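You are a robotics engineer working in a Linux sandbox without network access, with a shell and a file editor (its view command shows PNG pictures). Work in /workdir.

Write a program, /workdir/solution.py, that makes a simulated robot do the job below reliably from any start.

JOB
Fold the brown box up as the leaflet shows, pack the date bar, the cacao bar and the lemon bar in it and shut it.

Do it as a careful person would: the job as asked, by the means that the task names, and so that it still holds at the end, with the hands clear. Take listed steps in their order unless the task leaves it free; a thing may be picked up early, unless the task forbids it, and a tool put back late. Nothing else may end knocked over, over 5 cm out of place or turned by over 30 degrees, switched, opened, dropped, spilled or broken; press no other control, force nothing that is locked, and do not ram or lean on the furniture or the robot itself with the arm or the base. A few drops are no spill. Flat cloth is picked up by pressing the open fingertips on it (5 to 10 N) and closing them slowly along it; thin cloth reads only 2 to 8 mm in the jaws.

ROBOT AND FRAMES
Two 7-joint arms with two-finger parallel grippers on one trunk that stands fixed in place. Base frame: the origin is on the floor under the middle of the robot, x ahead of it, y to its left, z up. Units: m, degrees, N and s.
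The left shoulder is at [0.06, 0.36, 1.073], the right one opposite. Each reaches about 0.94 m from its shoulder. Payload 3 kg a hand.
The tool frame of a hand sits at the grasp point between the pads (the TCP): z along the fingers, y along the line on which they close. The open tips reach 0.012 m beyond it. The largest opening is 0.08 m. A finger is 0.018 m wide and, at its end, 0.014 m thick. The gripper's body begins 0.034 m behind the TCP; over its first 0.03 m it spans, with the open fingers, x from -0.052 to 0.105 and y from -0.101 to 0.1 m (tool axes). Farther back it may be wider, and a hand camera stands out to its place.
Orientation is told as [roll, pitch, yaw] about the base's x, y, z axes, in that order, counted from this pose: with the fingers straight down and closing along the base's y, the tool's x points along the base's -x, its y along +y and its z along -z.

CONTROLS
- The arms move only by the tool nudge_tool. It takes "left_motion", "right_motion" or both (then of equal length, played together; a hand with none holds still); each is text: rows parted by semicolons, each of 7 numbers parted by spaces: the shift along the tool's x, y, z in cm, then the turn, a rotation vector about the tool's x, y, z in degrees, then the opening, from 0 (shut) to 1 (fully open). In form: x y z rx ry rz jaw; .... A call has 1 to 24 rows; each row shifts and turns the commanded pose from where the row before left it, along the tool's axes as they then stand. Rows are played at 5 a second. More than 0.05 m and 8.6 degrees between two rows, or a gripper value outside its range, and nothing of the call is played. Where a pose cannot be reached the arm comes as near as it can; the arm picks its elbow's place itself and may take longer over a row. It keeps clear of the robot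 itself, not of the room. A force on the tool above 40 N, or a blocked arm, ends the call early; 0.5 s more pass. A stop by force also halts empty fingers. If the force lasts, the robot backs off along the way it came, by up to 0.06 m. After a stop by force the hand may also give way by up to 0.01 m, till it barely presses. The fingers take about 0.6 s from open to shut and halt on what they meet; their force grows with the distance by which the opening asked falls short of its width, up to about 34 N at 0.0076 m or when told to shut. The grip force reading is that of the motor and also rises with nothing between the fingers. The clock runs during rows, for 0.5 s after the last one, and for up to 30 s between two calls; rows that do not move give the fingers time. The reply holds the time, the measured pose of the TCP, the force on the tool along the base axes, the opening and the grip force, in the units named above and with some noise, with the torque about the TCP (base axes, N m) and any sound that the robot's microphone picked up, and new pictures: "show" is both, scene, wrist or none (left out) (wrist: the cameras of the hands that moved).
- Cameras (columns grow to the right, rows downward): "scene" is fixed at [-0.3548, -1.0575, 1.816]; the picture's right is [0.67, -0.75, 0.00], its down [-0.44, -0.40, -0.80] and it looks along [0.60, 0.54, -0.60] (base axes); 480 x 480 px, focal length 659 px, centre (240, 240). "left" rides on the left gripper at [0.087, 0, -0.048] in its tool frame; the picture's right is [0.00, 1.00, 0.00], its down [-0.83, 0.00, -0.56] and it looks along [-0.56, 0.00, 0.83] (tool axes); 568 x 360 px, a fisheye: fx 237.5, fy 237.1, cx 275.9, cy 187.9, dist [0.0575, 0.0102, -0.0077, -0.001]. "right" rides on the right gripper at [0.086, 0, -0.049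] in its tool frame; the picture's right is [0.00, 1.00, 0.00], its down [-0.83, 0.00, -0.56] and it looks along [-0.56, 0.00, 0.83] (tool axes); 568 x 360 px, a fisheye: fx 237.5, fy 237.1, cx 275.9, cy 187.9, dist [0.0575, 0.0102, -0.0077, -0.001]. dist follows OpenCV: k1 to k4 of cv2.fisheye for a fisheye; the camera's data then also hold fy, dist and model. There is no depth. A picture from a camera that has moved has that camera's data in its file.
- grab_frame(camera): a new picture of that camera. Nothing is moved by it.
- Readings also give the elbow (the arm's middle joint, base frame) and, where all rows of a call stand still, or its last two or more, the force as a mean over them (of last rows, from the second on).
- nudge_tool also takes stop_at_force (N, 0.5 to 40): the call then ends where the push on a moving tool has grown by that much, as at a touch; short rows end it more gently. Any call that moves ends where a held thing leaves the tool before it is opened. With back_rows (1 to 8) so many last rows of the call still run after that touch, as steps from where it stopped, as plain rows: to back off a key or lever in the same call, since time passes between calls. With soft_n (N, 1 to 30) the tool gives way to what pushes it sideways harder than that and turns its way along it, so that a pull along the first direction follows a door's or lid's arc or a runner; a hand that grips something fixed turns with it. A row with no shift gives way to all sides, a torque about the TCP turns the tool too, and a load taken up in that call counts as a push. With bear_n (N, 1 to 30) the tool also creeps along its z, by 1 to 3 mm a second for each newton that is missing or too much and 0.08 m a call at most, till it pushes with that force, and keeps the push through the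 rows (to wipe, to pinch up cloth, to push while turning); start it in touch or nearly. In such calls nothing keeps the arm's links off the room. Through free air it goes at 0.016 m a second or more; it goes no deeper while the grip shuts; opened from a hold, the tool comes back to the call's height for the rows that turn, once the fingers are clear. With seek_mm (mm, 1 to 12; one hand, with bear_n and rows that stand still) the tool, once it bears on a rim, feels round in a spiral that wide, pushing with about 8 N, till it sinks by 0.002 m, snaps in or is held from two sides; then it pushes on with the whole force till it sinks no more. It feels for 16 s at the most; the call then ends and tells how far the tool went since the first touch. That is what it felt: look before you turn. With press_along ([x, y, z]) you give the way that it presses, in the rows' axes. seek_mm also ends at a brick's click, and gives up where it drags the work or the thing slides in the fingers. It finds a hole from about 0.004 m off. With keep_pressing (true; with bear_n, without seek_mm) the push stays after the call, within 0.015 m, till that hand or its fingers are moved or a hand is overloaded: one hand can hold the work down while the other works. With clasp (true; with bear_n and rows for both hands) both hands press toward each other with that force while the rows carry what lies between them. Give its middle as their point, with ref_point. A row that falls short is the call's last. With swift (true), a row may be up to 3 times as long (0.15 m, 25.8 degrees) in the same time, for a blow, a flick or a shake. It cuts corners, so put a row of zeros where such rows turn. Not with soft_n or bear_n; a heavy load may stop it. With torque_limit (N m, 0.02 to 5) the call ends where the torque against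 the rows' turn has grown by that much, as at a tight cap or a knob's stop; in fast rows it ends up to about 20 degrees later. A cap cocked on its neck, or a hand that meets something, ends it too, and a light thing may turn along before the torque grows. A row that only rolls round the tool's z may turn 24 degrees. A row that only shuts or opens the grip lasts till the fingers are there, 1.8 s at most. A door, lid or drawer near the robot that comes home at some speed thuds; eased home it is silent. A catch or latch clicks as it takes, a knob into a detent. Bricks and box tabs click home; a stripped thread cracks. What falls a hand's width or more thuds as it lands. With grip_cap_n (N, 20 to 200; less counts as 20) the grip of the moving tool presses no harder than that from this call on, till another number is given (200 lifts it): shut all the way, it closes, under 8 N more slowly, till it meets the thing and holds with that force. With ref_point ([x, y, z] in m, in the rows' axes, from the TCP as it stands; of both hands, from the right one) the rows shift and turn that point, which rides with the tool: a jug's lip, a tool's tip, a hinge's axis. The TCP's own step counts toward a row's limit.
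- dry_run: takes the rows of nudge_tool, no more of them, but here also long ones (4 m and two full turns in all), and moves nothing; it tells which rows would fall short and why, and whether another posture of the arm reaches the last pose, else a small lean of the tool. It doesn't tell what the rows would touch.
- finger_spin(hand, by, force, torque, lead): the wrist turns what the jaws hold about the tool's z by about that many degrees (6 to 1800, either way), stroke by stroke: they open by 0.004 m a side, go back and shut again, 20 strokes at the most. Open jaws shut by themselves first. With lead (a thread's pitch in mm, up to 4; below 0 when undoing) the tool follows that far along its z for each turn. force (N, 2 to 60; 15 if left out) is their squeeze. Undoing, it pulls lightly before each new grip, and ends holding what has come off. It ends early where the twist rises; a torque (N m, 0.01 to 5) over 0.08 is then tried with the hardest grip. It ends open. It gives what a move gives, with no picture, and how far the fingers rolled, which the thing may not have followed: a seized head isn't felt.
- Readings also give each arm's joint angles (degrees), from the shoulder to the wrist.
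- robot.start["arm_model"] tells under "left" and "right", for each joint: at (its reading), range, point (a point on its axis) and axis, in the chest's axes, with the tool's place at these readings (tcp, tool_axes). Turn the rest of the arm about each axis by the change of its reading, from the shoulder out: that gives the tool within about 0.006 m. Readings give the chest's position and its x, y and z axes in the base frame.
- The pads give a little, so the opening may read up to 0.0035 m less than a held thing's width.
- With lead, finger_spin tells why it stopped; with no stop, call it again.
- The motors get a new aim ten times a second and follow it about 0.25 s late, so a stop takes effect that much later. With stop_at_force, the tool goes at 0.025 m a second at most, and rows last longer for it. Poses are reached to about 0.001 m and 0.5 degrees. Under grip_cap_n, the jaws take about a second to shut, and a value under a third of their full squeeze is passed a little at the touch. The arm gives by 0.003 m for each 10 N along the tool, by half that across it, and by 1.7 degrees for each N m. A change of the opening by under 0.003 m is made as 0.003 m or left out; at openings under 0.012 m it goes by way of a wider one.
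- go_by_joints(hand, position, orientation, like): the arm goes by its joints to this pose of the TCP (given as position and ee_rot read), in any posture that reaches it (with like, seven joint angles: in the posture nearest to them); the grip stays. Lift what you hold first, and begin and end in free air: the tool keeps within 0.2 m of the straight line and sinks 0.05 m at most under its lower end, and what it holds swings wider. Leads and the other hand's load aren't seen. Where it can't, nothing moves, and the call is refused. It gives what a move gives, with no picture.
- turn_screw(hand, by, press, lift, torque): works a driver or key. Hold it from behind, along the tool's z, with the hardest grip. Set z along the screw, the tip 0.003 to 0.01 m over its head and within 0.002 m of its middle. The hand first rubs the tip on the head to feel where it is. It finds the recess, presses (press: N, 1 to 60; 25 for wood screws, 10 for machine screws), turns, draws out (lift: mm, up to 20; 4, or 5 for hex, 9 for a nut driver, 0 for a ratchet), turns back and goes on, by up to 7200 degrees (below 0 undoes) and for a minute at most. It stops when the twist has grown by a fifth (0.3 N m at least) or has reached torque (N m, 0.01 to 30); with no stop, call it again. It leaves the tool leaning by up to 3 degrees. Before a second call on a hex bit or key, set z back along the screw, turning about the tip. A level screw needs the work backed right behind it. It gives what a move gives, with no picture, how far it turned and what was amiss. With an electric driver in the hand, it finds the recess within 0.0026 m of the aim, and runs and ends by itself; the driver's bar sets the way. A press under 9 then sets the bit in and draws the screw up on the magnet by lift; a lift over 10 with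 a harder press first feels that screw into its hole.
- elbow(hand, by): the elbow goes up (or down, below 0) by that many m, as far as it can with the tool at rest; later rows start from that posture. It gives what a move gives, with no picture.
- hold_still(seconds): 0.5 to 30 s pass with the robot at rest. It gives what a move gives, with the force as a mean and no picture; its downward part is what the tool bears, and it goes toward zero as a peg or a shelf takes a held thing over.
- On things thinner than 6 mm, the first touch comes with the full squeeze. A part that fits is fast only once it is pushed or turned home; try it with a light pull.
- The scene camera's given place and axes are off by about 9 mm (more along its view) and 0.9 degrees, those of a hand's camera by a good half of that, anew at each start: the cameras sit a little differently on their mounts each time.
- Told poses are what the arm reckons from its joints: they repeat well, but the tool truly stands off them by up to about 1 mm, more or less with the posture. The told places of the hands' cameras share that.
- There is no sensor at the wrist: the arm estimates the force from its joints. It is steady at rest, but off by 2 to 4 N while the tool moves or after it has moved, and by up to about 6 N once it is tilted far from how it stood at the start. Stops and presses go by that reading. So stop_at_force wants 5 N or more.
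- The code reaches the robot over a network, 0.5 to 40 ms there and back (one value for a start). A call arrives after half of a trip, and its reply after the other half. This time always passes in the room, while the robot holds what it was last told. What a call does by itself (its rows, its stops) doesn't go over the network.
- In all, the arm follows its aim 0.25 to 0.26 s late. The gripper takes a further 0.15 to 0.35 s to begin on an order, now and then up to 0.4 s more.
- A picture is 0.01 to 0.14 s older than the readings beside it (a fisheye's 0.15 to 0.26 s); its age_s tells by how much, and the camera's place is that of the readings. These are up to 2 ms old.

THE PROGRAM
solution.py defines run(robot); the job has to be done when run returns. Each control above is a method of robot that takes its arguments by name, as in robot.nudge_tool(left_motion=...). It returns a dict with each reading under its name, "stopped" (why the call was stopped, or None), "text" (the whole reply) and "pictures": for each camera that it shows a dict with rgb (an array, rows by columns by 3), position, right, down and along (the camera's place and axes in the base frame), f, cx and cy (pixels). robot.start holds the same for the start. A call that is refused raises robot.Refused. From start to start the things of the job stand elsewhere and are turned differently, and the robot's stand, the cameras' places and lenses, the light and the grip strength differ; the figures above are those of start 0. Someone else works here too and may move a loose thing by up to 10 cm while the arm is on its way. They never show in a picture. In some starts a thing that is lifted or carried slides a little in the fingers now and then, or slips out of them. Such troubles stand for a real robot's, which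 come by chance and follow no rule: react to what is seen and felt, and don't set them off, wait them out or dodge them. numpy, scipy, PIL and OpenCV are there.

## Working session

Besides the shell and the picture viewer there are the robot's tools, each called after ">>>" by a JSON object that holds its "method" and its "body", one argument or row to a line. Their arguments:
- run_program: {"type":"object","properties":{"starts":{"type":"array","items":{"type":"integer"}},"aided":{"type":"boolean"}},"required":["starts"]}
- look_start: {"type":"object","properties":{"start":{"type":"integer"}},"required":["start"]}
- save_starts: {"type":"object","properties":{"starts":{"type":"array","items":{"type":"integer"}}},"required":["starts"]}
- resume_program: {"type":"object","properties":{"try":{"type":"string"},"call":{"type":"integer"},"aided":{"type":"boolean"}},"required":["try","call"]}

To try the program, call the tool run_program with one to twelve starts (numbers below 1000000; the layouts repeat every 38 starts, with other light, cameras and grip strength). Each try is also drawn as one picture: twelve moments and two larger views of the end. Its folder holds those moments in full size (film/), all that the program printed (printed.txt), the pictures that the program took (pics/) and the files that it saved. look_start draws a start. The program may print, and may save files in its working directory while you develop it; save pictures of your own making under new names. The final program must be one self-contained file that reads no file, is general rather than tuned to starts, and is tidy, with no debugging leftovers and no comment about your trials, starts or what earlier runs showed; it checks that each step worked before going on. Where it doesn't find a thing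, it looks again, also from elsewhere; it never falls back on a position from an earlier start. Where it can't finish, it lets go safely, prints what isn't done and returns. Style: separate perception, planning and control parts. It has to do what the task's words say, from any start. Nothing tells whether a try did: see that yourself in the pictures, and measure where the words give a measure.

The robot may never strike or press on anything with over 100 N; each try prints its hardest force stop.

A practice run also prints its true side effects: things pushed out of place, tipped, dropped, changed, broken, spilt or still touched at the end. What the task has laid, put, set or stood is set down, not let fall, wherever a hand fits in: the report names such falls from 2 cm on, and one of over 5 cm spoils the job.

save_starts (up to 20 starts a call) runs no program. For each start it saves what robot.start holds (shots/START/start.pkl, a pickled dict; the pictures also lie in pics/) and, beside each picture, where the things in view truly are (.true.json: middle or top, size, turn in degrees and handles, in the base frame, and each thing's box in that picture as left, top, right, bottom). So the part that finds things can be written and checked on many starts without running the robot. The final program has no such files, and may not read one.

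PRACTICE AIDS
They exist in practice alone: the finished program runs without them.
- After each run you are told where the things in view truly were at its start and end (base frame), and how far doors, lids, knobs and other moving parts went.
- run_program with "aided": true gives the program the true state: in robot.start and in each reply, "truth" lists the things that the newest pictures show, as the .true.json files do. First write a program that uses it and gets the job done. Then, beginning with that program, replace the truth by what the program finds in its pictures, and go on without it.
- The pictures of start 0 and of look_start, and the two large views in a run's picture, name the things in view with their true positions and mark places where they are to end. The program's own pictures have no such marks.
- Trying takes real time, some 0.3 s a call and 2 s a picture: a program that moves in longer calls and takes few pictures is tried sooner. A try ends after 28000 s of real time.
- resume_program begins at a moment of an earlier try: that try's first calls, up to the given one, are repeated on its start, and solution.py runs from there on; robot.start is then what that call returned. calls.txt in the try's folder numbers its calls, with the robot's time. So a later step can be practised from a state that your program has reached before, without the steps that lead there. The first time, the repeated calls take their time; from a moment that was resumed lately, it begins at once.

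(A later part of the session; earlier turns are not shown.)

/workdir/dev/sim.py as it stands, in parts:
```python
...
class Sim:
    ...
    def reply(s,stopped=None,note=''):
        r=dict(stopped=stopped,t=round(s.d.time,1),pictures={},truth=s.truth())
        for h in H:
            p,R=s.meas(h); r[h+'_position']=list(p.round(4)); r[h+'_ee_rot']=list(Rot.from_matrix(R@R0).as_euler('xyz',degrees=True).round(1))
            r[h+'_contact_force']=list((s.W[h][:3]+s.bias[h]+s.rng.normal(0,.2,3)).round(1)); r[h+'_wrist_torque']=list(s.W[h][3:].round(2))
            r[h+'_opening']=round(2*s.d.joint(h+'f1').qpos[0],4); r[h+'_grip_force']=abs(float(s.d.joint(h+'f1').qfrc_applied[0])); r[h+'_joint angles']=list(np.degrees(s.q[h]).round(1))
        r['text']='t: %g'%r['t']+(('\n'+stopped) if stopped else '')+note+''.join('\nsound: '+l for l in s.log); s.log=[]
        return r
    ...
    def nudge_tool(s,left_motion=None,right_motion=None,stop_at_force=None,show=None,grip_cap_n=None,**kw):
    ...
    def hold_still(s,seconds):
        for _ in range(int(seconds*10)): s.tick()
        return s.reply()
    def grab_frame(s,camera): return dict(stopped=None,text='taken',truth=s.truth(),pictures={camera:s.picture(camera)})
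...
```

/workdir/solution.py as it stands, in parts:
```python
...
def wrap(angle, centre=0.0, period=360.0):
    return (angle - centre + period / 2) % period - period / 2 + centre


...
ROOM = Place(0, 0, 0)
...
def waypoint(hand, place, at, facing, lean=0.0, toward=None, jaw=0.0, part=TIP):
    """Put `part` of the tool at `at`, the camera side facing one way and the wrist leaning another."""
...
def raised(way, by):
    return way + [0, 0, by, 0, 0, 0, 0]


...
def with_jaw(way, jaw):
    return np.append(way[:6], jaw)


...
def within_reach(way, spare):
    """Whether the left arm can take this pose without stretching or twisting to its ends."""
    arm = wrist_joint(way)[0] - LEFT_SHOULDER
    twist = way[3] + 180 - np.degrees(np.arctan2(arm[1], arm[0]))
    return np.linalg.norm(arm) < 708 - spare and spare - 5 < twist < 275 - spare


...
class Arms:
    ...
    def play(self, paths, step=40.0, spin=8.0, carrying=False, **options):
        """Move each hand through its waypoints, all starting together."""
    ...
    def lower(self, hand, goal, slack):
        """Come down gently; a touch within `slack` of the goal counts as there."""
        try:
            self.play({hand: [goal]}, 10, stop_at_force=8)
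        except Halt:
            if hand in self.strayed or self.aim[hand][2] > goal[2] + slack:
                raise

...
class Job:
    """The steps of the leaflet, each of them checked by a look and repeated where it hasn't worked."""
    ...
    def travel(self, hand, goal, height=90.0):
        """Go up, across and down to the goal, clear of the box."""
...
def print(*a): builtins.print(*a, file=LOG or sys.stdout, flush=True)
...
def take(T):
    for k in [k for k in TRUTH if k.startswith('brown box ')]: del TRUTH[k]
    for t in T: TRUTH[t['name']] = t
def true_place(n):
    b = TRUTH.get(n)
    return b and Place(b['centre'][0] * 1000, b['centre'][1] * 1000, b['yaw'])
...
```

>>> {"method": "run_program", "body": {
  "starts": [80,2,12,7,9],
  "aided": true
}}

```text
start 80: the program ran to its end; ended at 178 s after 108 calls; force stops 0; side effects: bar date broken; picture: runs/034_start80/film.png
truly, at the start (base frame, m): brown box middle [0.693, -0.174, 0.741], turned 157.0 degrees; date bar middle [0.615, 0.105, 0.749], turned 111.0 degrees; brown box inside top [0.692, -0.176, 0.743], turned 157.0 degrees; cacao bar middle [0.739, 0.027, 0.749], turned -111.0 degrees; lemon bar middle [0.846, 0.04, 0.749], turned -31.0 degrees; pothos cutting middle [0.669, 0.185, 0.824], turned -20.0 degrees; glass tube middle [0.669, 0.275, 0.813], turned -90.0 degrees; pothos cutting middle [0.723, 0.185, 0.824], turned 20.0 degrees; glass tube middle [0.723, 0.275, 0.813], turned -90.0 degrees; brown box right back ear middle [0.562, -0.22, 0.741], turned to 0.0 degrees (shut 90.0, open 0.0); pothos cutting middle [0.777, 0.185, 0.824], turned -5.0 degrees; brown box right lid wing middle [0.536, -0.308, 0.741], turned to 0.0 degrees (shut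 90.0, open 0.0); glass tube middle [0.777, 0.275, 0.813], turned -90.0 degrees; cutting holder middle [0.75, 0.185, 0.777], turned -90.0 degrees; brown box back wall middle [0.657, -0.26, 0.741], turned to -0.0 degrees (shut 90.0, open 0.0); brown box lid middle [0.623, -0.341, 0.741], turned to 0.0 degrees (shut 90.0, open 0.0)
truly, at the end (base frame, m): brown box middle [0.693, -0.174, 0.741], turned 157.0 degrees; date bar middle [0.586, 0.091, 0.749], turned 111.0 degrees; brown box inside top [0.692, -0.176, 0.743], turned 157.0 degrees; cacao bar middle [0.739, 0.027, 0.749], turned -111.0 degrees; lemon bar middle [0.846, 0.04, 0.749], turned -31.0 degrees; pothos cutting middle [0.669, 0.185, 0.824], turned -20.0 degrees; pothos cutting middle [0.723, 0.185, 0.824], turned 20.0 degrees; brown box right front ear middle [0.635, -0.046, 0.741], turned to -0.0 degrees (shut 90.0, open 0.0); cutting holder middle [0.75, 0.185, 0.777], turned -90.0 degrees; pothos cutting middle [0.777, 0.185, 0.824], turned -5.0 degrees; glass tube middle [0.723, 0.275, 0.813], turned -90.0 degrees; brown box inner wall middle [0.748, -0.042, 0.741], turned to 0.0 degrees (shut 90.0, open 0.0); brown box wall top middle [0.739, -0.065, 0.741], turned to -0.0 degrees (shut 90.0, open 0.0); brown box right side middle [0.598, -0.134, 0.741], turned to 0.0 degrees (shut 90.0, open 0.0); brown box front wall middle [0.729, -0.088, 0.741], turned to -0.0 degrees (shut 90.0, open 0.0); tube holder middle [0.75, 0.275, 0.755], turned -90.0 degrees
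truly, parts that move: brown box right back ear turns from 90 (shut) to 0 (open) degrees: 0 at the start, 0 to 0 on the way, 0 at the end; brown box right lid wing turns from 90 (shut) to 0 (open) degrees: 0 at the start, 0 to 0 on the way, 0 at the end; brown box back wall turns from 90 (shut) to 0 (open) degrees: -0 at the start, -0 to -0 on the way, -0 at the end; brown box lid turns from 90 (shut) to 0 (open) degrees: 0 at the start, 0 to 0 on the way, 0 at the end; brown box lid flap turns from 90 (shut) to 0 (open) degrees: 0 at the start, 0 to 0 on the way, 0 at the end; brown box right front ear turns from 90 (shut) to 0 (open) degrees: -0 at the start, -0 to -0 on the way, -0 at the end; brown box inner wall turns from 90 (shut) to 0 (open) degrees: 0 at the start, 0 to 0 on the way, 0 at the end; brown box wall top turns from 90 (shut) to 0 (open) degrees: -0 at the start, -0 to -0 on the way, -0 at the end

start 2: the program ran to its end; ended at 213 s after 135 calls; force stops 0; side effects: none; picture: runs/034_start2/film.png
truly, at the start (base frame, m): brown box middle [0.679, -0.195, 0.741], turned -170.0 degrees; date bar middle [0.604, 0.109, 0.749], turned 53.0 degrees; brown box inside top [0.679, -0.196, 0.743], turned -170.0 degrees; cacao bar middle [0.699, 0.087, 0.749], turned 9.0 degrees; lemon bar middle [0.816, 0.107, 0.749], turned 55.0 degrees; pothos cutting middle [0.669, 0.285, 0.824], turned -20.0 degrees; brown box right side middle [0.577, -0.212, 0.741], turned to 0.0 degrees (shut 90.0, open 0.0); brown box right front ear middle [0.561, -0.119, 0.741], turned to -0.0 degrees (shut 90.0, open 0.0); pothos cutting middle [0.723, 0.285, 0.824], turned 20.0 degrees; brown box right back ear middle [0.594, -0.304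, 0.741], turned to 0.0 degrees (shut 90.0, open 0.0); glass tube middle [0.669, 0.375, 0.813], turned -90.0 degrees; pothos cutting middle [0.777, 0.285, 0.824], turned -5.0 degrees; glass tube middle [0.723, 0.375, 0.813], turned -90.0 degrees; brown box front wall middle [0.663, -0.103, 0.741], turned to -0.0 degrees (shut 90.0, open 0.0); brown box wall top middle [0.659, -0.078, 0.741], turned to -0.0 degrees (shut 90.0, open 0.0); brown box inner wall middle [0.654, -0.054, 0.741], turned to 0.0 degrees (shut 90.0, open 0.0)
truly, at the end (base frame, m): brown box middle [0.679, -0.195, 0.741], turned -170.0 degrees; date bar middle [0.601, 0.109, 0.749], turned 53.0 degrees; brown box inside top [0.679, -0.196, 0.743], turned -170.0 degrees; cacao bar middle [0.7, 0.087, 0.749], turned 9.0 degrees; lemon bar middle [0.816, 0.107, 0.749], turned 55.0 degrees; brown box inner wall middle [0.654, -0.054, 0.741], turned to 0.0 degrees (shut 90.0, open 0.0); brown box wall top middle [0.659, -0.078, 0.741], turned to -0.0 degrees (shut 90.0, open 0.0); pothos cutting middle [0.723, 0.285, 0.824], turned 20.0 degrees; pothos cutting middle [0.669, 0.285, 0.824], turned -20.0 degrees; brown box left front ear middle [0.764, -0.083, 0.741], turned to -0.0 degrees (shut 90.0, open 0.0); cutting holder middle [0.75, 0.285, 0.777], turned -90.0 degrees; pothos cutting middle [0.777, 0.285, 0.824], turned -5.0 degrees; brown box front wall middle [0.663, -0.103, 0.741], turned to -0.0 degrees (shut 90.0, open 0.0); pothos cutting middle [0.831, 0.285, 0.824], turned 10.0 degrees; brown box right front ear middle [0.561, -0.119, 0.741], turned to -0.0 degrees (shut 90.0, open 0.0); glass tube middle [0.723, 0.375, 0.813], turned -90.0 degrees
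truly, parts that move: brown box right side turns from 90 (shut) to 0 (open) degrees: 0 at the start, 0 to 0 on the way, 0 at the end; brown box right front ear turns from 90 (shut) to 0 (open) degrees: -0 at the start, -0 to -0 on the way, -0 at the end; brown box right back ear turns from 90 (shut) to 0 (open) degrees: 0 at the start, 0 to 0 on the way, 0 at the end; brown box front wall turns from 90 (shut) to 0 (open) degrees: -0 at the start, -0 to -0 on the way, -0 at the end; brown box wall top turns from 90 (shut) to 0 (open) degrees: -0 at the start, -0 to -0 on the way, -0 at the end; brown box inner wall turns from 90 (shut) to 0 (open) degrees: 0 at the start, 0 to 0 on the way, 0 at the end; brown box right lid wing turns from 90 (shut) to 0 (open) degrees: 0 at the start, 0 to 0 on the way, 0 at the end; brown box left front ear turns from 90 (shut) to 0 (open) degrees: -0 at the start, -0 to -0 on the way, -0 at the end

start 12: the program ran to its end; ended at 32 s after 13 calls; force stops 0; side effects: none; picture: runs/034_start12/film.png
truly, at the start (base frame, m): brown box middle [0.712, -0.254, 0.741], turned 165.0 degrees; date bar middle [0.612, 0.065, 0.749], turned -126.0 degrees; brown box inside top [0.712, -0.255, 0.743], turned 165.0 degrees; cacao bar middle [0.824, 0.116, 0.749], turned 7.0 degrees; lemon bar middle [0.785, 0.004, 0.749], turned 67.0 degrees; pothos cutting middle [0.669, 0.235, 0.824], turned -20.0 degrees; pothos cutting middle [0.723, 0.235, 0.824], turned 20.0 degrees; pothos cutting middle [0.777, 0.235, 0.824], turned -5.0 degrees; glass tube middle [0.669, 0.325, 0.813], turned -90.0 degrees; glass tube middle [0.723, 0.325, 0.813], turned -90.0 degrees; pothos cutting middle [0.831, 0.235,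 0.824], turned 10.0 degrees; cutting holder middle [0.75, 0.235, 0.777], turned -90.0 degrees; glass tube middle [0.777, 0.325, 0.813], turned -90.0 degrees; glass tube middle [0.831, 0.325, 0.813], turned -90.0 degrees; brown box right back ear middle [0.589, -0.316, 0.741], turned to 0.0 degrees (shut 90.0, open 0.0); brown box right side middle [0.613, -0.227, 0.741], turned to 0.0 degrees (shut 90.0, open 0.0)
truly, at the end (base frame, m): brown box middle [0.712, -0.254, 0.741], turned 165.0 degrees; date bar middle [0.613, 0.065, 0.749], turned -126.0 degrees; brown box inside top [0.712, -0.255, 0.743], turned 165.0 degrees; cacao bar middle [0.824, 0.116, 0.749], turned 7.0 degrees; lemon bar middle [0.785, 0.004, 0.749], turned 67.0 degrees; pothos cutting middle [0.669, 0.235, 0.824], turned -20.0 degrees; pothos cutting middle [0.723, 0.235, 0.824], turned 20.0 degrees; brown box right front ear middle [0.638, -0.135, 0.741], turned to -0.0 degrees (shut 90.0, open 0.0); cutting holder middle [0.75, 0.235, 0.777], turned -90.0 degrees; pothos cutting middle [0.777, 0.235, 0.824], turned -5.0 degrees; brown box inner wall middle [0.75, -0.116, 0.741], turned to 0.0 degrees (shut 90.0, open 0.0); brown box wall top middle [0.743, -0.14, 0.741], turned to -0.0 degrees (shut 90.0, open 0.0); glass tube middle [0.669, 0.325, 0.813], turned -90.0 degrees; brown box front wall middle [0.737, -0.164, 0.741], turned to -0.0 degrees (shut 90.0, open 0.0); pothos cutting middle [0.831, 0.235, 0.824], turned 10.0 degrees; glass tube middle [0.723, 0.325, 0.813], turned -90.0 degrees
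truly, parts that move: brown box right back ear turns from 90 (shut) to 0 (open) degrees: 0 at the start, 0 to 0 on the way, 0 at the end; brown box right side turns from 90 (shut) to 0 (open) degrees: 0 at the start, 0 to 0 on the way, 0 at the end; brown box right lid wing turns from 90 (shut) to 0 (open) degrees: 0 at the start, 0 to 0 on the way, 0 at the end; brown box right front ear turns from 90 (shut) to 0 (open) degrees: -0 at the start, -0 to -0 on the way, -0 at the end; brown box inner wall turns from 90 (shut) to 0 (open) degrees: 0 at the start, 0 to 0 on the way, 0 at the end; brown box wall top turns from 90 (shut) to 0 (open) degrees: -0 at the start, -0 to -0 on the way, -0 at the end; brown box front wall turns from 90 (shut) to 0 (open) degrees: -0 at the start, -0 to -0 on the way, -0 at the end

start 7: the program ran to its end; ended at 34 s after 13 calls; force stops 0; side effects: none; picture: runs/034_start7/film.png
truly, at the start (base frame, m): brown box middle [0.678, -0.197, 0.741], turned -163.0 degrees; date bar middle [0.577, 0.057, 0.749], turned 29.0 degrees; brown box inside top [0.679, -0.198, 0.743], turned -163.0 degrees; cacao bar middle [0.733, 0.074, 0.749], turned -79.0 degrees; lemon bar middle [0.852, 0.159, 0.749], turned 53.0 degrees; pothos cutting middle [0.669, 0.285, 0.824], turned -20.0 degrees; pothos cutting middle [0.723, 0.285, 0.824], turned 20.0 degrees; brown box right side middle [0.58, -0.228, 0.741], turned to 0.0 degrees (shut 90.0, open 0.0); pothos cutting middle [0.777, 0.285, 0.824], turned -5.0 degrees; brown box right back ear middle [0.608, -0.316, 0.741], turned to 0.0 degrees (shut 90.0, open 0.0); brown box back wall middle [0.706, -0.286, 0.741], turned to -0.0 degrees (shut 90.0,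 open 0.0); glass tube middle [0.669, 0.375, 0.813], turned -90.0 degrees; cutting holder middle [0.75, 0.285, 0.777], turned -90.0 degrees; glass tube middle [0.723, 0.375, 0.813], turned -90.0 degrees; brown box right front ear middle [0.551, -0.137, 0.741], turned to -0.0 degrees (shut 90.0, open 0.0); brown box front wall middle [0.65, -0.108, 0.741], turned to -0.0 degrees (shut 90.0, open 0.0)
truly, at the end (base frame, m): brown box middle [0.678, -0.197, 0.741], turned -163.0 degrees; date bar middle [0.577, 0.057, 0.749], turned 29.0 degrees; brown box inside top [0.679, -0.198, 0.743], turned -163.0 degrees; cacao bar middle [0.733, 0.074, 0.749], turned -79.0 degrees; lemon bar middle [0.852, 0.159, 0.749], turned 53.0 degrees; brown box inner wall middle [0.635, -0.061, 0.741], turned to 0.0 degrees (shut 90.0, open 0.0); brown box wall top middle [0.643, -0.084, 0.741], turned to -0.0 degrees (shut 90.0, open 0.0); brown box front wall middle [0.65, -0.108, 0.741], turned to -0.0 degrees (shut 90.0, open 0.0); brown box right front ear middle [0.551, -0.137, 0.741], turned to -0.0 degrees (shut 90.0, open 0.0); brown box left front ear middle [0.748, -0.075, 0.741], turned to -0.0 degrees (shut 90.0, open 0.0); pothos cutting middle [0.669, 0.285, 0.824], turned -20.0 degrees; pothos cutting middle [0.723, 0.285, 0.824], turned 20.0 degrees; cutting holder middle [0.75, 0.285, 0.777], turned -90.0 degrees; brown box right side middle [0.58, -0.228, 0.741], turned to 0.0 degrees (shut 90.0, open 0.0); pothos cutting middle [0.777, 0.285, 0.824], turned -5.0 degrees; brown box left side middle [0.777, -0.166, 0.741], turned to 0.0 degrees (shut 90.0, open 0.0)
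truly, parts that move: brown box right side turns from 90 (shut) to 0 (open) degrees: 0 at the start, 0 to 0 on the way, 0 at the end; brown box right back ear turns from 90 (shut) to 0 (open) degrees: 0 at the start, 0 to 0 on the way, 0 at the end; brown box back wall turns from 90 (shut) to 0 (open) degrees: -0 at the start, -0 to -0 on the way, -0 at the end; brown box right front ear turns from 90 (shut) to 0 (open) degrees: -0 at the start, -0 to -0 on the way, -0 at the end; brown box front wall turns from 90 (shut) to 0 (open) degrees: -0 at the start, -0 to -0 on the way, -0 at the end; brown box right lid wing turns from 90 (shut) to 0 (open) degrees: 0 at the start, 0 to 0 on the way, 0 at the end; brown box inner wall turns from 90 (shut) to 0 (open) degrees: 0 at the start, 0 to 0 on the way, 0 at the end; brown box wall top turns from 90 (shut) to 0 (open) degrees: -0 at the start, -0 to -0 on the way, -0 at the end

start 9: the program ran to its end; ended at 35 s after 13 calls; force stops 0; side effects: bar date broken; picture: runs/034_start9/film.png
truly, at the start (base frame, m): brown box middle [0.666, -0.173, 0.741], turned -178.0 degrees; date bar middle [0.617, 0.122, 0.749], turned 123.0 degrees; brown box inside top [0.666, -0.175, 0.743], turned -178.0 degrees; cacao bar middle [0.859, 0.13, 0.749], turned 46.0 degrees; lemon bar middle [0.734, 0.106, 0.749], turned 115.0 degrees; pothos cutting middle [0.669, 0.285, 0.824], turned -20.0 degrees; pothos cutting middle [0.723, 0.285, 0.824], turned 20.0 degrees; glass tube middle [0.669, 0.375, 0.813], turned -90.0 degrees; pothos cutting middle [0.777, 0.285, 0.824], turned -5.0 degrees; brown box back wall middle [0.669, -0.266, 0.741], turned to -0.0 degrees (shut 90.0, open 0.0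); brown box right back ear middle [0.567, -0.269, 0.741], turned to 0.0 degrees (shut 90.0, open 0.0); cutting holder middle [0.75, 0.285, 0.777], turned -90.0 degrees; brown box lid middle [0.672, -0.354, 0.741], turned to 0.0 degrees (shut 90.0, open 0.0); brown box right lid wing middle [0.579, -0.36, 0.741], turned to 0.0 degrees (shut 90.0, open 0.0); brown box inner wall middle [0.662, -0.031, 0.741], turned to 0.0 degrees (shut 90.0, open 0.0); glass tube middle [0.723, 0.375, 0.813], turned -90.0 degrees
truly, at the end (base frame, m): brown box middle [0.666, -0.173, 0.741], turned -178.0 degrees; date bar middle [0.617, 0.122, 0.749], turned 123.0 degrees; brown box inside top [0.666, -0.175, 0.743], turned -178.0 degrees; cacao bar middle [0.859, 0.13, 0.749], turned 46.0 degrees; lemon bar middle [0.734, 0.106, 0.749], turned 115.0 degrees; pothos cutting middle [0.669, 0.285, 0.824], turned -20.0 degrees; brown box inner wall middle [0.662, -0.031, 0.741], turned to 0.0 degrees (shut 90.0, open 0.0); pothos cutting middle [0.723, 0.285, 0.824], turned 20.0 degrees; brown box wall top middle [0.663, -0.055, 0.741], turned to -0.0 degrees (shut 90.0, open 0.0); cutting holder middle [0.75, 0.285, 0.777], turned -90.0 degrees; brown box front wall middle [0.664, -0.08, 0.741], turned to -0.0 degrees (shut 90.0, open 0.0); pothos cutting middle [0.777, 0.285, 0.824], turned -5.0 degrees; brown box right front ear middle [0.561, -0.081, 0.741], turned to -0.0 degrees (shut 90.0, open 0.0); glass tube middle [0.669, 0.375, 0.813], turned -90.0 degrees; brown box left front ear middle [0.766, -0.075, 0.741], turned to -0.0 degrees (shut 90.0, open 0.0); pothos cutting middle [0.831, 0.285, 0.824], turned 10.0 degrees
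truly, parts that move: brown box back wall turns from 90 (shut) to 0 (open) degrees: -0 at the start, -0 to -0 on the way, -0 at the end; brown box right back ear turns from 90 (shut) to 0 (open) degrees: 0 at the start, 0 to 0 on the way, 0 at the end; brown box lid turns from 90 (shut) to 0 (open) degrees: 0 at the start, 0 to 0 on the way, 0 at the end; brown box right lid wing turns from 90 (shut) to 0 (open) degrees: 0 at the start, 0 to 0 on the way, 0 at the end; brown box inner wall turns from 90 (shut) to 0 (open) degrees: 0 at the start, 0 to 0 on the way, 0 at the end; brown box right front ear turns from 90 (shut) to 0 (open) degrees: -0 at the start, -0 to -0 on the way, -0 at the end; brown box wall top turns from 90 (shut) to 0 (open) degrees: -0 at the start, -0 to -0 on the way, -0 at the end; brown box front wall turns from 90 (shut) to 0 (open) degrees: -0 at the start, -0 to -0 on the way, -0 at the end
```

```bash
cd /workdir; for s in 80 2 12 7 9; do echo "### $s"; cut -c1-700 runs/034_start$s/log.txt; done
```

```text
### 80
date (586.0, 91.0, 111.0 deg) 2 27.5
28.8/10>28.8/10 26.9/0!>26.9/0 26.9/0>26.9/0 26.9/0>26.9/0 26.9/0>26.9/0 26.9/0>26.9/0 26.9/0>26.9/0 26.9/0>26.9/0 26.9/0>26.9/0 26.9/0>26.9/0 26.9/0>26.9/0 26.9/0>26.9/0 26.9/0>26.9/0 26.9/0>26.9/0 26.9/0>26.9/0 26.9/0>26.9/0 26.9/0>26.9/0 26.9/0>26.9/0 26.9/0>26.9/0 26.9/0>26.9/0 26.9/0>26.9/0 26.9/0>26.9/0 26.9/0>26.9/0 26.9/0>26.9/0 26.9/0>26.9/0 26.9/0>26.9/0 26.9/0>26.9/0 26.9/0>26.9/0 26.9/0>26.9/0 26.9/0>26.9/0 26.9/0>26.9/0
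### 2
date (604.0, 109.0, 53.0 deg) 1 27.5
29.4/12>29.4/11 29.4/12>29.4/12 29.7/11>29.7/12 29.4/12>29.4/12 29.4/12>29.4/12 29.4/12>29.4/12 29.4/12>29.4/12 29.4/12>29.4/11 29.4/12>29.4/12 29.7/11>29.7/11 29.4/12>29.4/12 29.4/12>29.4/12 29.4/12>29.4/12 29.4/12>29.4/12 29.4/12>29.4/12 29.4/12>29.4/12 29.4/12>29.4/12 29.4/12>29.4/12 29.4/12>29.4/12 29.4/12>29.4/12 29.4/12>29.4/12 29.7/12>29.7/12 29.7/10>29.7/10 29.7/10>29.7/10 29.4/11>29.4/12 29.4/12>29.4/12 29.7/10>29.7/11 29.4/12>29.4/12 29.4/12>29.4/12 29.7/10>29.7/9 29.7/9>29.7/9
cacao (699.0, 87.0, 9.0 deg) 1 27.5
32 no readings ['stopped', 'text', 'every row is in reach', 'truth', 'pictures']
32 no readings ['stopped', 'text', 'every row is in reach', 'truth', 'pictures']
31.5 no readings ['stopped', 'text', 'every row is in reach', 'truth', 'pictures']
31.5 no readings ['stopped', 'text', 'every row is in reach', 'truth', 'pictures']
31 no readings ['stopped', 'text', 'every row is in reach', 'truth', 'pictures']
31 no readings ['stopped', 'text', 'every row is in reach', 'truth', 'pictures']
30.5 no readings ['stopped', 'text', 'every row is in reach', 'truth', 'pictures']
30.5 no readings ['stopped', 'text', 'every row is in reach', 'truth', 'pictures']
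29.5 no readings ['stopped', 'text', 'every row is in reach', 'truth', 'pictures']
28 no readings ['stopped', 'text', 'every row is in reach', 'truth', 'pictures']
### 12
date (612.0, 65.0, -126.0 deg) 1 26
28.7/14>28.7/14 29.0/12>29.0/12
### 7
date (577.0, 57.0, 29.0 deg) 1 24.5
30.6/16>30.6/16 30.0/13>30.0/12
### 9
date (617.0, 122.0, 123.0 deg) 2 23
26.7/14>26.8/14 26.8/13>26.8/13
```

```bash
cd /workdir; cat > /tmp/x_grip.py <<'E'

def run(robot):
    global LOG, JOINTS
    LOG = open('log.txt', 'w'); JOINTS = open('joints.txt', 'w')
    job = Job(robot); arms = job.arms; take(robot.start['truth'])
    take(robot.grab_frame(camera='left')['truth'])
    arms.play({'right': [np.r_[480, -400, 300, 0, 0, 0, 80]]})
    def wg(r): return '%.1f/%.0f' % (r['left_opening'] * 1000, r['left_grip_force'])
    def course(grasp, cmd, n=16, **kw):
        arms.play({'left': [with_jaw(grasp, 80)] * 4}, grip_cap_n=200)
        r = robot.nudge_tool(left_motion='0.15 0 0 0 0 0 %.4f' % (cmd / 80), **kw); t0 = r['t']; out = ['%.2f' % (t0 - arms.reply['t']), wg(r)]
        for _ in range(n):
            time.sleep(0.03); r = robot.grab_frame(camera='right')
            if 'left_opening' not in r: return 'no readings ' + str(list(r)) + str(out)
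            out.append('%.2f:' % (r['t'] - t0) + wg(r))
        r = robot.nudge_tool(left_motion='-0.15 0 0 0 0 0 %.4f' % (cmd / 80)); out.append('|' + wg(r))
        arms.aim['left'] = with_jaw(arms.aim['left'], cmd)
        return ' '.join(out)
    for name in ['cacao']:
        take(robot.grab_frame(camera='scene')['truth']); bar = true_place(name + ' bar')
        grasp = [g for g in (waypoint('left', ROOM, (*bar.xy, 5), f, jaw=50) for f in wrap(bar.yaw + 90, 110, 180) + np.array([0, 180])) if within_reach(g, 0)]
        grasp = grasp[0]
        job.travel('left', raised(grasp, 124), 195); take(robot.grab_frame(camera='scene')['truth']); take(robot.grab_frame(camera='left')['truth']); now = true_place(name + ' bar'); grasp[:2] = now.xy; print(bar, now)
        job.travel('left', raised(grasp, 24), 0); arms.lower('left', grasp, 3)
        for c in (29.5, 29.5, 31.5, 31.5, 31, 31): print(c, course(grasp, c))
        for c in (29.5, 31, 31): print('cap', c, course(grasp, c, 24, grip_cap_n=20))
        arms.play({'left': [grasp] * 4 + [raised(grasp, 80)]})
E
python3 dev/loc.py build 0 99 1; cat /tmp/x_grip.py >> solution.py
```

```text
(no output)
```

>>> {"method": "run_program", "body": {
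  "starts": [80],
  "aided": true
}}

```text
start 80: the program ran to its end; ended at 40 s after 38 calls; force stops 0; side effects: bar cacao broken; picture: runs/035_start80/film.png
truly, at the start (base frame, m): brown box middle [0.693, -0.174, 0.741], turned 157.0 degrees; date bar middle [0.615, 0.105, 0.749], turned 111.0 degrees; brown box inside top [0.692, -0.176, 0.743], turned 157.0 degrees; cacao bar middle [0.739, 0.027, 0.749], turned -111.0 degrees; lemon bar middle [0.846, 0.04, 0.749], turned -31.0 degrees; pothos cutting middle [0.669, 0.185, 0.824], turned -20.0 degrees; glass tube middle [0.669, 0.275, 0.813], turned -90.0 degrees; pothos cutting middle [0.723, 0.185, 0.824], turned 20.0 degrees; glass tube middle [0.723, 0.275, 0.813], turned -90.0 degrees; brown box right back ear middle [0.562, -0.22, 0.741], turned to 0.0 degrees (shut 90.0, open 0.0); pothos cutting middle [0.777, 0.185, 0.824], turned -5.0 degrees; brown box right lid wing middle [0.536, -0.308, 0.741], turned to 0.0 degrees (shut 90.0, open 0.0); glass tube middle [0.777, 0.275, 0.813], turned -90.0 degrees; cutting holder middle [0.75, 0.185, 0.777], turned -90.0 degrees; brown box back wall middle [0.657, -0.26, 0.741], turned to -0.0 degrees (shut 90.0, open 0.0); brown box lid middle [0.623, -0.341, 0.741], turned to 0.0 degrees (shut 90.0, open 0.0)
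truly, at the end (base frame, m): brown box middle [0.693, -0.174, 0.741], turned 157.0 degrees; date bar middle [0.615, 0.105, 0.749], turned 111.0 degrees; brown box inside top [0.692, -0.176, 0.743], turned 157.0 degrees; cacao bar middle [0.739, 0.028, 0.749], turned -111.0 degrees; lemon bar middle [0.846, 0.04, 0.749], turned -31.0 degrees; brown box inner wall middle [0.748, -0.042, 0.741], turned to 0.0 degrees (shut 90.0, open 0.0); brown box wall top middle [0.739, -0.065, 0.741], turned to -0.0 degrees (shut 90.0, open 0.0); brown box front wall middle [0.729, -0.088, 0.741], turned to -0.0 degrees (shut 90.0, open 0.0); pothos cutting middle [0.723, 0.185, 0.824], turned 20.0 degrees; brown box right front ear middle [0.635, -0.046, 0.741], turned to -0.0 degrees (shut 90.0, open 0.0); pothos cutting middle [0.777, 0.185, 0.824], turned -5.0 degrees; pothos cutting middle [0.669, 0.185, 0.824], turned -20.0 degrees; cutting holder middle [0.75, 0.185, 0.777], turned -90.0 degrees; pothos cutting middle [0.831, 0.185, 0.824], turned 10.0 degrees; brown box left front ear middle [0.825, -0.126, 0.741], turned to -0.0 degrees (shut 90.0, open 0.0); brown box right side middle [0.598, -0.134, 0.741], turned to 0.0 degrees (shut 90.0, open 0.0)
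truly, parts that move: brown box right back ear turns from 90 (shut) to 0 (open) degrees: 0 at the start, 0 to 0 on the way, 0 at the end; brown box right lid wing turns from 90 (shut) to 0 (open) degrees: 0 at the start, 0 to 0 on the way, 0 at the end; brown box back wall turns from 90 (shut) to 0 (open) degrees: -0 at the start, -0 to -0 on the way, -0 at the end; brown box lid turns from 90 (shut) to 0 (open) degrees: 0 at the start, 0 to 0 on the way, 0 at the end; brown box lid flap turns from 90 (shut) to 0 (open) degrees: 0 at the start, 0 to 0 on the way, 0 at the end; brown box inner wall turns from 90 (shut) to 0 (open) degrees: 0 at the start, 0 to 0 on the way, 0 at the end; brown box wall top turns from 90 (shut) to 0 (open) degrees: -0 at the start, -0 to -0 on the way, -0 at the end; brown box front wall turns from 90 (shut) to 0 (open) degrees: -0 at the start, -0 to -0 on the way, -0 at the end
```

```bash
cd /workdir; for s in 80; do echo "### $s"; cut -c1-700 runs/035_start$s/log.txt; done
```

```text
### 80
(739.0, 27.0, -111.0 deg) (739.0, 27.0, -111.0 deg)
29.5 no readings ['stopped', 'text', 'taken', 'truth', 'pictures']['1.40', '31.4/13']
29.5 no readings ['stopped', 'text', 'taken', 'truth', 'pictures']['1.20', '31.1/18']
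31.5 no readings ['stopped', 'text', 'taken', 'truth', 'pictures']['1.40', '29.7/34']
31.5 no readings ['stopped', 'text', 'taken', 'truth', 'pictures']['1.20', '31.4/0']
31 no readings ['stopped', 'text', 'taken', 'truth', 'pictures']['1.20', '31.1/0']
31 no readings ['stopped', 'text', 'taken', 'truth', 'pictures']['1.20', '31.4/0']
cap 29.5 no readings ['stopped', 'text', 'taken', 'truth', 'pictures']['1.20', '64.1/0']
cap 31 no readings ['stopped', 'text', 'taken', 'truth', 'pictures']['1.20', '60.2/0']
cap 31 no readings ['stopped', 'text', 'taken', 'truth', 'pictures']['1.20', '60.2/0']
```

```bash
cd /workdir; cat > /tmp/x_grip.py <<'E'

def run(robot):
    global LOG, JOINTS
    LOG = open('log.txt', 'w'); JOINTS = open('joints.txt', 'w')
    job = Job(robot); arms = job.arms; take(robot.start['truth'])
    take(robot.grab_frame(camera='left')['truth'])
    arms.play({'right': [np.r_[480, -400, 300, 0, 0, 0, 80]]})
    def wg(r): return '%.1f/%.0f' % (r['left_opening'] * 1000, r['left_grip_force'])
    def trial(grasp, cmd, frm=50, hold=0.8, **kw):
        arms.play({'left': [with_jaw(grasp, frm)] * 3}, grip_cap_n=200)
        r = robot.nudge_tool(left_motion=';'.join(['0 0 0 0 0 0 %.4f' % (cmd / 80)] * 5), grip_cap_n=20)
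        a = wg(r) + ('!' if r['stopped'] else ''); dt = r['t'] - arms.reply['t']
        r = robot.hold_still(seconds=hold); arms.reply = r; arms.aim['left'] = with_jaw(arms.aim['left'], cmd)
        return a + '>' + wg(r) + '(%.1f)' % dt
    key = int(round(true_place('date bar').xy[0]))
    for name in ['date', 'cacao']:
        take(robot.grab_frame(camera='scene')['truth']); bar = true_place(name + ' bar')
        if key == 615 and name == 'date':
            p = np.array([626., 94, 30, -165, 0, -12, 0]); job.travel('left', raised(p, 40), 195); arms.play({'left': [p] * 2}, 3); arms.play({'left': [p + [-30, -15, 0, 0, 0, 0, 0]]}, 8)
            job.travel('left', raised(arms.aim['left'], 100), 195); take(robot.grab_frame(camera='left')['truth']); take(robot.grab_frame(camera='scene')['truth']); bar = true_place(name + ' bar')
        grasp = [g for g in (waypoint('left', ROOM, (*bar.xy, 5), f, jaw=50) for f in wrap(bar.yaw + 90, 110, 180) + np.array([0, 180])) if within_reach(g, 0)]
        grasp = grasp[0]
        job.travel('left', raised(grasp, 124), 195); take(robot.grab_frame(camera='scene')['truth']); take(robot.grab_frame(camera='left')['truth']); now = true_place(name + ' bar'); grasp[:2] = now.xy; print(name, bar, now)
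        job.travel('left', raised(grasp, 24), 0); arms.lower('left', grasp, 3)
        for cmd in ((29.5, 29, 28.5, 28) if name == 'date' else (33, 32.5, 32, 31.5, 31, 30.5, 30, 29.5, 29, 28, 26)):
            print(cmd, ' '.join(trial(grasp, cmd, frm) for frm in (50, 49.5, 49, 42, 41.5, 41)))
        arms.play({'left': [grasp] * 4 + [raised(grasp, 80)]}, grip_cap_n=200)
E
python3 dev/loc.py build 0 99 1; cat /tmp/x_grip.py >> solution.py
```

```text
(no output)
```

>>> {"method": "run_program", "body": {
  "starts": [80,2],
  "aided": true
}}

```text
start 80: the program ran to its end; ended at 494 s after 298 calls; force stops 0; side effects: bar date broken; bar cacao broken; picture: runs/036_start80/film.png
truly, at the start (base frame, m): brown box middle [0.693, -0.174, 0.741], turned 157.0 degrees; date bar middle [0.615, 0.105, 0.749], turned 111.0 degrees; brown box inside top [0.692, -0.176, 0.743], turned 157.0 degrees; cacao bar middle [0.739, 0.027, 0.749], turned -111.0 degrees; lemon bar middle [0.846, 0.04, 0.749], turned -31.0 degrees; pothos cutting middle [0.669, 0.185, 0.824], turned -20.0 degrees; glass tube middle [0.669, 0.275, 0.813], turned -90.0 degrees; pothos cutting middle [0.723, 0.185, 0.824], turned 20.0 degrees; glass tube middle [0.723, 0.275, 0.813], turned -90.0 degrees; brown box right back ear middle [0.562, -0.22, 0.741], turned to 0.0 degrees (shut 90.0, open 0.0); pothos cutting middle [0.777, 0.185, 0.824], turned -5.0 degrees; brown box right lid wing middle [0.536, -0.308, 0.741], turned to 0.0 degrees (shut 90.0, open 0.0); glass tube middle [0.777, 0.275, 0.813], turned -90.0 degrees; cutting holder middle [0.75, 0.185, 0.777], turned -90.0 degrees; brown box back wall middle [0.657, -0.26, 0.741], turned to -0.0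 degrees (shut 90.0, open 0.0); brown box lid middle [0.623, -0.341, 0.741], turned to 0.0 degrees (shut 90.0, open 0.0)
truly, at the end (base frame, m): brown box middle [0.693, -0.174, 0.741], turned 157.0 degrees; date bar middle [0.586, 0.092, 0.749], turned 111.0 degrees; brown box inside top [0.692, -0.176, 0.743], turned 157.0 degrees; cacao bar middle [0.74, 0.028, 0.749], turned -111.0 degrees; lemon bar middle [0.846, 0.04, 0.749], turned -31.0 degrees; brown box inner wall middle [0.748, -0.042, 0.741], turned to 0.0 degrees (shut 90.0, open 0.0); brown box wall top middle [0.739, -0.065, 0.741], turned to -0.0 degrees (shut 90.0, open 0.0); brown box front wall middle [0.729, -0.088, 0.741], turned to -0.0 degrees (shut 90.0, open 0.0); pothos cutting middle [0.723, 0.185, 0.824], turned 20.0 degrees; brown box right front ear middle [0.635, -0.046, 0.741], turned to -0.0 degrees (shut 90.0, open 0.0); pothos cutting middle [0.777, 0.185, 0.824], turned -5.0 degrees; cutting holder middle [0.75, 0.185, 0.777], turned -90.0 degrees; pothos cutting middle [0.669, 0.185, 0.824], turned -20.0 degrees; pothos cutting middle [0.831, 0.185, 0.824], turned 10.0 degrees; brown box left front ear middle [0.825, -0.126, 0.741], turned to -0.0 degrees (shut 90.0, open 0.0); brown box right side middle [0.598, -0.134, 0.741], turned to 0.0 degrees (shut 90.0, open 0.0)
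truly, parts that move: brown box right back ear turns from 90 (shut) to 0 (open) degrees: 0 at the start, 0 to 0 on the way, 0 at the end; brown box right lid wing turns from 90 (shut) to 0 (open) degrees: 0 at the start, 0 to 0 on the way, 0 at the end; brown box back wall turns from 90 (shut) to 0 (open) degrees: -0 at the start, -0 to -0 on the way, -0 at the end; brown box lid turns from 90 (shut) to 0 (open) degrees: 0 at the start, 0 to 0 on the way, 0 at the end; brown box lid flap turns from 90 (shut) to 0 (open) degrees: 0 at the start, 0 to 0 on the way, 0 at the end; brown box right front ear turns from 90 (shut) to 0 (open) degrees: -0 at the start, -0 to -0 on the way, -0 at the end; brown box inner wall turns from 90 (shut) to 0 (open) degrees: 0 at the start, 0 to 0 on the way, 0 at the end; brown box wall top turns from 90 (shut) to 0 (open) degrees: -0 at the start, -0 to -0 on the way, -0 at the end

start 2: the program ran to its end; ended at 456 s after 290 calls; force stops 0; side effects: none; picture: runs/036_start2/film.png
truly, at the start (base frame, m): brown box middle [0.679, -0.195, 0.741], turned -170.0 degrees; date bar middle [0.604, 0.109, 0.749], turned 53.0 degrees; brown box inside top [0.679, -0.196, 0.743], turned -170.0 degrees; cacao bar middle [0.699, 0.087, 0.749], turned 9.0 degrees; lemon bar middle [0.816, 0.107, 0.749], turned 55.0 degrees; pothos cutting middle [0.669, 0.285, 0.824], turned -20.0 degrees; brown box right side middle [0.577, -0.212, 0.741], turned to 0.0 degrees (shut 90.0, open 0.0); brown box right front ear middle [0.561, -0.119, 0.741], turned to -0.0 degrees (shut 90.0, open 0.0); pothos cutting middle [0.723, 0.285, 0.824], turned 20.0 degrees; brown box right back ear middle [0.594, -0.304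, 0.741], turned to 0.0 degrees (shut 90.0, open 0.0); glass tube middle [0.669, 0.375, 0.813], turned -90.0 degrees; pothos cutting middle [0.777, 0.285, 0.824], turned -5.0 degrees; glass tube middle [0.723, 0.375, 0.813], turned -90.0 degrees; brown box front wall middle [0.663, -0.103, 0.741], turned to -0.0 degrees (shut 90.0, open 0.0); brown box wall top middle [0.659, -0.078, 0.741], turned to -0.0 degrees (shut 90.0, open 0.0); brown box inner wall middle [0.654, -0.054, 0.741], turned to 0.0 degrees (shut 90.0, open 0.0)
truly, at the end (base frame, m): brown box middle [0.679, -0.195, 0.741], turned -170.0 degrees; date bar middle [0.605, 0.109, 0.749], turned 53.0 degrees; brown box inside top [0.679, -0.196, 0.743], turned -170.0 degrees; cacao bar middle [0.698, 0.087, 0.749], turned 9.0 degrees; lemon bar middle [0.816, 0.107, 0.749], turned 55.0 degrees; brown box inner wall middle [0.654, -0.054, 0.741], turned to 0.0 degrees (shut 90.0, open 0.0); brown box wall top middle [0.659, -0.078, 0.741], turned to -0.0 degrees (shut 90.0, open 0.0); pothos cutting middle [0.723, 0.285, 0.824], turned 20.0 degrees; pothos cutting middle [0.669, 0.285, 0.824], turned -20.0 degrees; brown box left front ear middle [0.764, -0.083, 0.741], turned to -0.0 degrees (shut 90.0, open 0.0); cutting holder middle [0.75, 0.285, 0.777], turned -90.0 degrees; pothos cutting middle [0.777, 0.285, 0.824], turned -5.0 degrees; brown box front wall middle [0.663, -0.103, 0.741], turned to -0.0 degrees (shut 90.0, open 0.0); pothos cutting middle [0.831, 0.285, 0.824], turned 10.0 degrees; brown box right front ear middle [0.561, -0.119, 0.741], turned to -0.0 degrees (shut 90.0, open 0.0); glass tube middle [0.723, 0.375, 0.813], turned -90.0 degrees
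truly, parts that move: brown box right side turns from 90 (shut) to 0 (open) degrees: 0 at the start, 0 to 0 on the way, 0 at the end; brown box right front ear turns from 90 (shut) to 0 (open) degrees: -0 at the start, -0 to -0 on the way, -0 at the end; brown box right back ear turns from 90 (shut) to 0 (open) degrees: 0 at the start, 0 to 0 on the way, 0 at the end; brown box front wall turns from 90 (shut) to 0 (open) degrees: -0 at the start, -0 to -0 on the way, -0 at the end; brown box wall top turns from 90 (shut) to 0 (open) degrees: -0 at the start, -0 to -0 on the way, -0 at the end; brown box inner wall turns from 90 (shut) to 0 (open) degrees: 0 at the start, 0 to 0 on the way, 0 at the end; brown box right lid wing turns from 90 (shut) to 0 (open) degrees: 0 at the start, 0 to 0 on the way, 0 at the end; brown box left front ear turns from 90 (shut) to 0 (open) degrees: -0 at the start, -0 to -0 on the way, -0 at the end
```

```bash
cd /workdir; for s in 80 2; do echo "### $s"; cut -c1-700 runs/036_start$s/log.txt; done
```

```text
### 80
date (586.0, 91.0, 111.0 deg) (586.0, 91.0, 111.0 deg)
29.5 25.5/25!>29.7/0(2.4) 29.7/0>29.7/0(2.5) 29.7/0>29.7/0(2.6) 29.7/0>29.7/0(2.3) 29.7/0>29.7/0(2.1) 29.7/0>29.7/0(1.9)
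29 28.6/0>28.6/0(2.5) 28.8/0>28.8/0(2.5) 28.8/0>28.8/0(2.5) 30.2/0>30.2/0(2.1) 29.1/0>29.1/0(2.2) 29.1/0>29.1/0(2.1)
28.5 27.4/0>27.4/0(2.5) 29.4/0>29.4/0(2.7) 28.6/0>28.6/0(2.7) 30.0/0>30.0/0(2.1) 30.0/0>30.0/0(2.1) 28.8/0>28.8/0(2.1)
28 26.9/0>26.9/0(2.5) 26.9/0>26.9/0(2.5) 28.0/0>28.0/0(2.5) 26.9/0>26.9/0(2.1) 26.9/0>26.9/0(2.3) 29.7/0>29.7/0(2.1)
cacao (739.0, 27.0, -111.0 deg) (739.0, 27.0, -111.0 deg)
33 33.3/2>33.3/1(2.3) 33.0/0>33.0/0(2.3) 33.0/0>33.0/0(2.5) 33.3/0>33.3/0(1.9) 33.3/0>33.3/0(1.9) 33.3/0>33.3/0(1.9)
32.5 32.5/0>32.5/0(2.3) 33.6/0>33.6/0(2.3) 32.5/0>32.5/0(2.5) 33.6/0>33.6/0(1.9) 33.6/0>33.6/0(2.1) 32.8/0>32.8/0(1.9)
32 31.9/0>31.9/0(2.3) 31.6/0>31.6/0(2.3) 31.9/0>31.9/0(2.3) 31.4/1>31.4/1(2.1) 33.3/0>33.3/0(1.9) 33.3/0>33.3/0(2.1)
31.5 31.4/0>31.4/1(2.3) 31.1/2>31.1/2(2.3) 30.8/2>30.8/2(2.3) 31.1/1>31.1/1(2.1) 33.3/0>33.3/0(2.1) 33.3/0>33.3/0(2.1)
31 31.4/1>31.4/1(2.3) 30.2/7>30.2/7(2.5) 30.8/3>30.8/3(2.7) 31.1/1>31.1/1(2.1) 30.8/2>30.8/3(1.9) 31.1/2>31.1/2(1.9)
30.5 30.8/2>30.8/3(2.3) 30.0/8>30.0/8(2.5) 30.8/3>30.8/3(2.5) 30.0/7>30.0/8(1.9) 30.8/3>30.8/4(2.0) 30.5/4!>30.5/3(2.1)
30 30.5/4>30.5/4(2.5) 30.5/4>30.5/4(2.5) 30.2/0>30.2/0(2.8) 30.2/0>30.2/0(2.3) 30.0/0>30.0/0(2.0) 30.2/0>30.2/0(1.9)
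29.5 29.4/1>29.4/1(2.7) 29.4/1>29.4/0(2.5) 29.4/1>29.4/1(2.5) 29.4/0>29.4/0(2.3) 29.7/0>29.7/0(2.3) 29.7/0>29.7/0(2.0)
29 29.1/2>29.1/2(2.5) 30.0/0>30.0/0(2.7) 29.1/0>29.1/1(6.3) 28.6/3>28.6/3(2.6) 29.1/2>29.1/2(2.1) 28.0/7>28.0/7(2.3)
28 28.6/3>28.6/3(2.6) 28.6/4>28.6/4(3.1) 28.3/5>28.3/5(2.5) 28.6/4>28.6/4(2.1) 29.7/0>29.7/0(2.3) 28.6/4>28.6/4(2.3)
26 27.7/12>27.7/12(2.7) 27.4/14>27.4/14(2.7) 27.7/12>27.7/12(2.5) 27.7/12>27.7/13(2.1) 27.7/12>27.7/12(2.3) 27.7/12>27.7/12(2.3)
### 2
date (604.0, 109.0, 53.0 deg) (604.0, 109.0, 53.0 deg)
29.5 31.4/10>31.4/9(2.3) 31.4/9>31.4/10(2.3) 31.4/9>31.4/9(2.5) 31.0/10>31.0/10(2.4) 31.0/10>31.0/10(2.1) 31.0/10>31.0/11(2.1)
29 30.7/10>30.7/9(2.7) 30.7/10>30.7/10(2.5) 30.7/10>30.7/10(2.3) 30.7/11>30.7/11(2.1) 30.7/11>30.7/11(2.1) 30.7/11>30.7/11(1.9)
28.5 30.4/12>30.4/13(2.5) 30.4/11>30.4/11(2.3) 30.4/10>30.4/10(2.3) 30.0/10>30.0/11(1.9) 30.4/9>30.4/10(2.1) 30.4/9>30.4/9(2.1)
28 30.0/10>30.0/10(2.3) 30.0/10>30.0/9(2.1) 30.0/12>30.0/11(2.5) 30.0/9>30.0/10(2.1) 30.0/10>30.0/10(2.1) 30.0/9>30.0/9(2.4)
cacao (699.0, 87.0, 9.0 deg) (699.0, 87.0, 9.0 deg)
33 32.3/5>32.3/5(2.1) 33.0/2>33.0/2(2.1) 32.7/3>32.7/3(2.0) 32.7/3>32.7/3(1.7) 34.7/0>34.7/0(1.9) 33.7/0>33.7/0(1.7)
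32.5 30.4/23>30.4/23(2.0) 32.0/5>32.0/5(2.3) 33.0/2>33.0/3(2.1) 33.0/3>33.0/3(1.9) 34.0/0>34.0/0(1.9) 33.0/3>33.0/3(1.7)
32 30.4/24!>30.4/23(1.7) 32.3/3>32.7/3(1.9) 31.7/5!>31.7/5(1.4) 32.7/2>32.7/2(1.9) 31.7/6!>31.7/5(1.4) 33.7/0>33.7/0(1.7)
31.5 30.4/24>30.4/24(2.2) 30.0/24!>30.0/24(1.4) 31.4/6>31.4/6(2.1) 30.0/25!>30.0/24(1.4) 31.4/5>31.4/6(1.7) 31.4/5!>31.4/6(1.4)
31 31.7/4>31.7/3(2.3) 32.0/3>32.0/3(2.5) 30.0/25!>30.0/25(1.8) 30.0/25!>30.0/25(1.3) 30.0/25!>30.0/24(1.8) 30.0/25!>30.0/24(1.2)
30.5 31.4/6>31.4/6(2.5) 31.4/6>31.4/6(2.1) 31.0/2!>31.4/4(2.4) 31.0/2!>29.4/26(1.6) 29.4/25!>29.4/25(1.5) 29.4/25!>29.4/25(1.5)
30 31.0/4>31.0/4(2.1) 30.7/6>30.7/6(2.6) 31.0/6>31.0/6(2.3) 31.0/6>31.0/6(2.1) 31.0/7>31.0/6(1.9) 31.0/6>31.0/6(1.7)
29.5 31.0/6>31.0/6(2.3) 30.7/7>30.7/6(2.6) 31.0/6>31.0/6(2.3) 31.0/6>31.0/7(2.1) 31.0/7>31.0/7(2.3) 31.0/7>31.0/7(2.4)
29 30.4/9>30.4/9(2.3) 30.7/8>30.7/8(2.1) 30.4/10>30.4/10(2.3) 30.4/9>30.4/9(2.1) 30.7/8>30.7/8(1.9) 30.4/9>30.4/9(2.1)
28 30.0/14>30.0/14(2.3) 30.4/13>30.4/12(2.5) 30.0/14>30.0/14(2.2) 30.0/13>30.0/14(2.3) 30.4/12>30.4/12(2.3) 30.4/12>30.4/12(1.9)
26 30.0/17>30.0/17(2.3) 30.0/18>30.0/17(3.0) 30.0/17>30.0/17(2.5) 30.0/17>30.0/16(2.1) 30.0/17>30.0/17(2.3) 30.0/18>30.0/18(2.3)
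```

```bash
cd /workdir; cat > /tmp/x_grip.py <<'E'

def run(robot):
    global LOG, JOINTS
    LOG = open('log.txt', 'w'); JOINTS = open('joints.txt', 'w')
    job = Job(robot); arms = job.arms; take(robot.start['truth'])
    arms.play({'right': [np.r_[480, -400, 300, 0, 0, 0, 80]]})
    def wg(r): return '%.1f/%.0f' % (r['left_opening'] * 1000, r['left_grip_force']) + ('!' if r['stopped'] else '')
    def go(*cmds, dx=0.0):
        r = robot.nudge_tool(left_motion=';'.join('%g 0 0 0 0 0 %.5f' % (dx * (-1) ** i, c / 80) for i, c in enumerate(cmds)))
        return wg(r)
    for first in (30, 30.4):
      for d in (0.8, 1.3, 1.7, 2.5):
        print('air', first, d, 'two calls', go(50, 50), go(first), go(first - d, first - d), go(first - d - 0.01), '| one call', go(50, 50), go(first, *[first - d] * 3), '| moving', go(50, 50), go(first, *[first - d] * 5, dx=0.1))
    print('grid', [go(50) and go(c) for c in np.arange(28, 32.1, 0.25)])
    go(80, 80)
    for name in ['lemon', 'cacao'][1:]:
        take(robot.grab_frame(camera='scene')['truth']); bar = true_place(name + ' bar')
        grasp = [g for g in (waypoint('left', ROOM, (*bar.xy, 5), f, jaw=50) for f in wrap(bar.yaw + 90, 110, 180) + np.array([0, 180])) if within_reach(g, 0)]
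        grasp = grasp[0]
        job.travel('left', raised(grasp, 124), 195); take(robot.grab_frame(camera='scene')['truth']); take(robot.grab_frame(camera='left')['truth']); now = true_place(name + ' bar'); grasp[:2] = now.xy; print(name, bar, now)
        job.travel('left', raised(grasp, 24), 0); arms.lower('left', grasp, 3)
        for first in (30.5, 31, 31.5, 32):
            print(first, ' '.join(go(50, 50) and go(first, *[first - 1.3] * 5, dx=0.1) + '>' + go(*[first - 1.3] * 4, dx=0.1) for _ in range(4)))
        go(50, 50)
        arms.play({'left': [grasp] * 4 + [raised(grasp, 80)]}, grip_cap_n=200)
E
python3 dev/loc.py build 0 99 1; cat /tmp/x_grip.py >> solution.py
```

```text
(no output)
```

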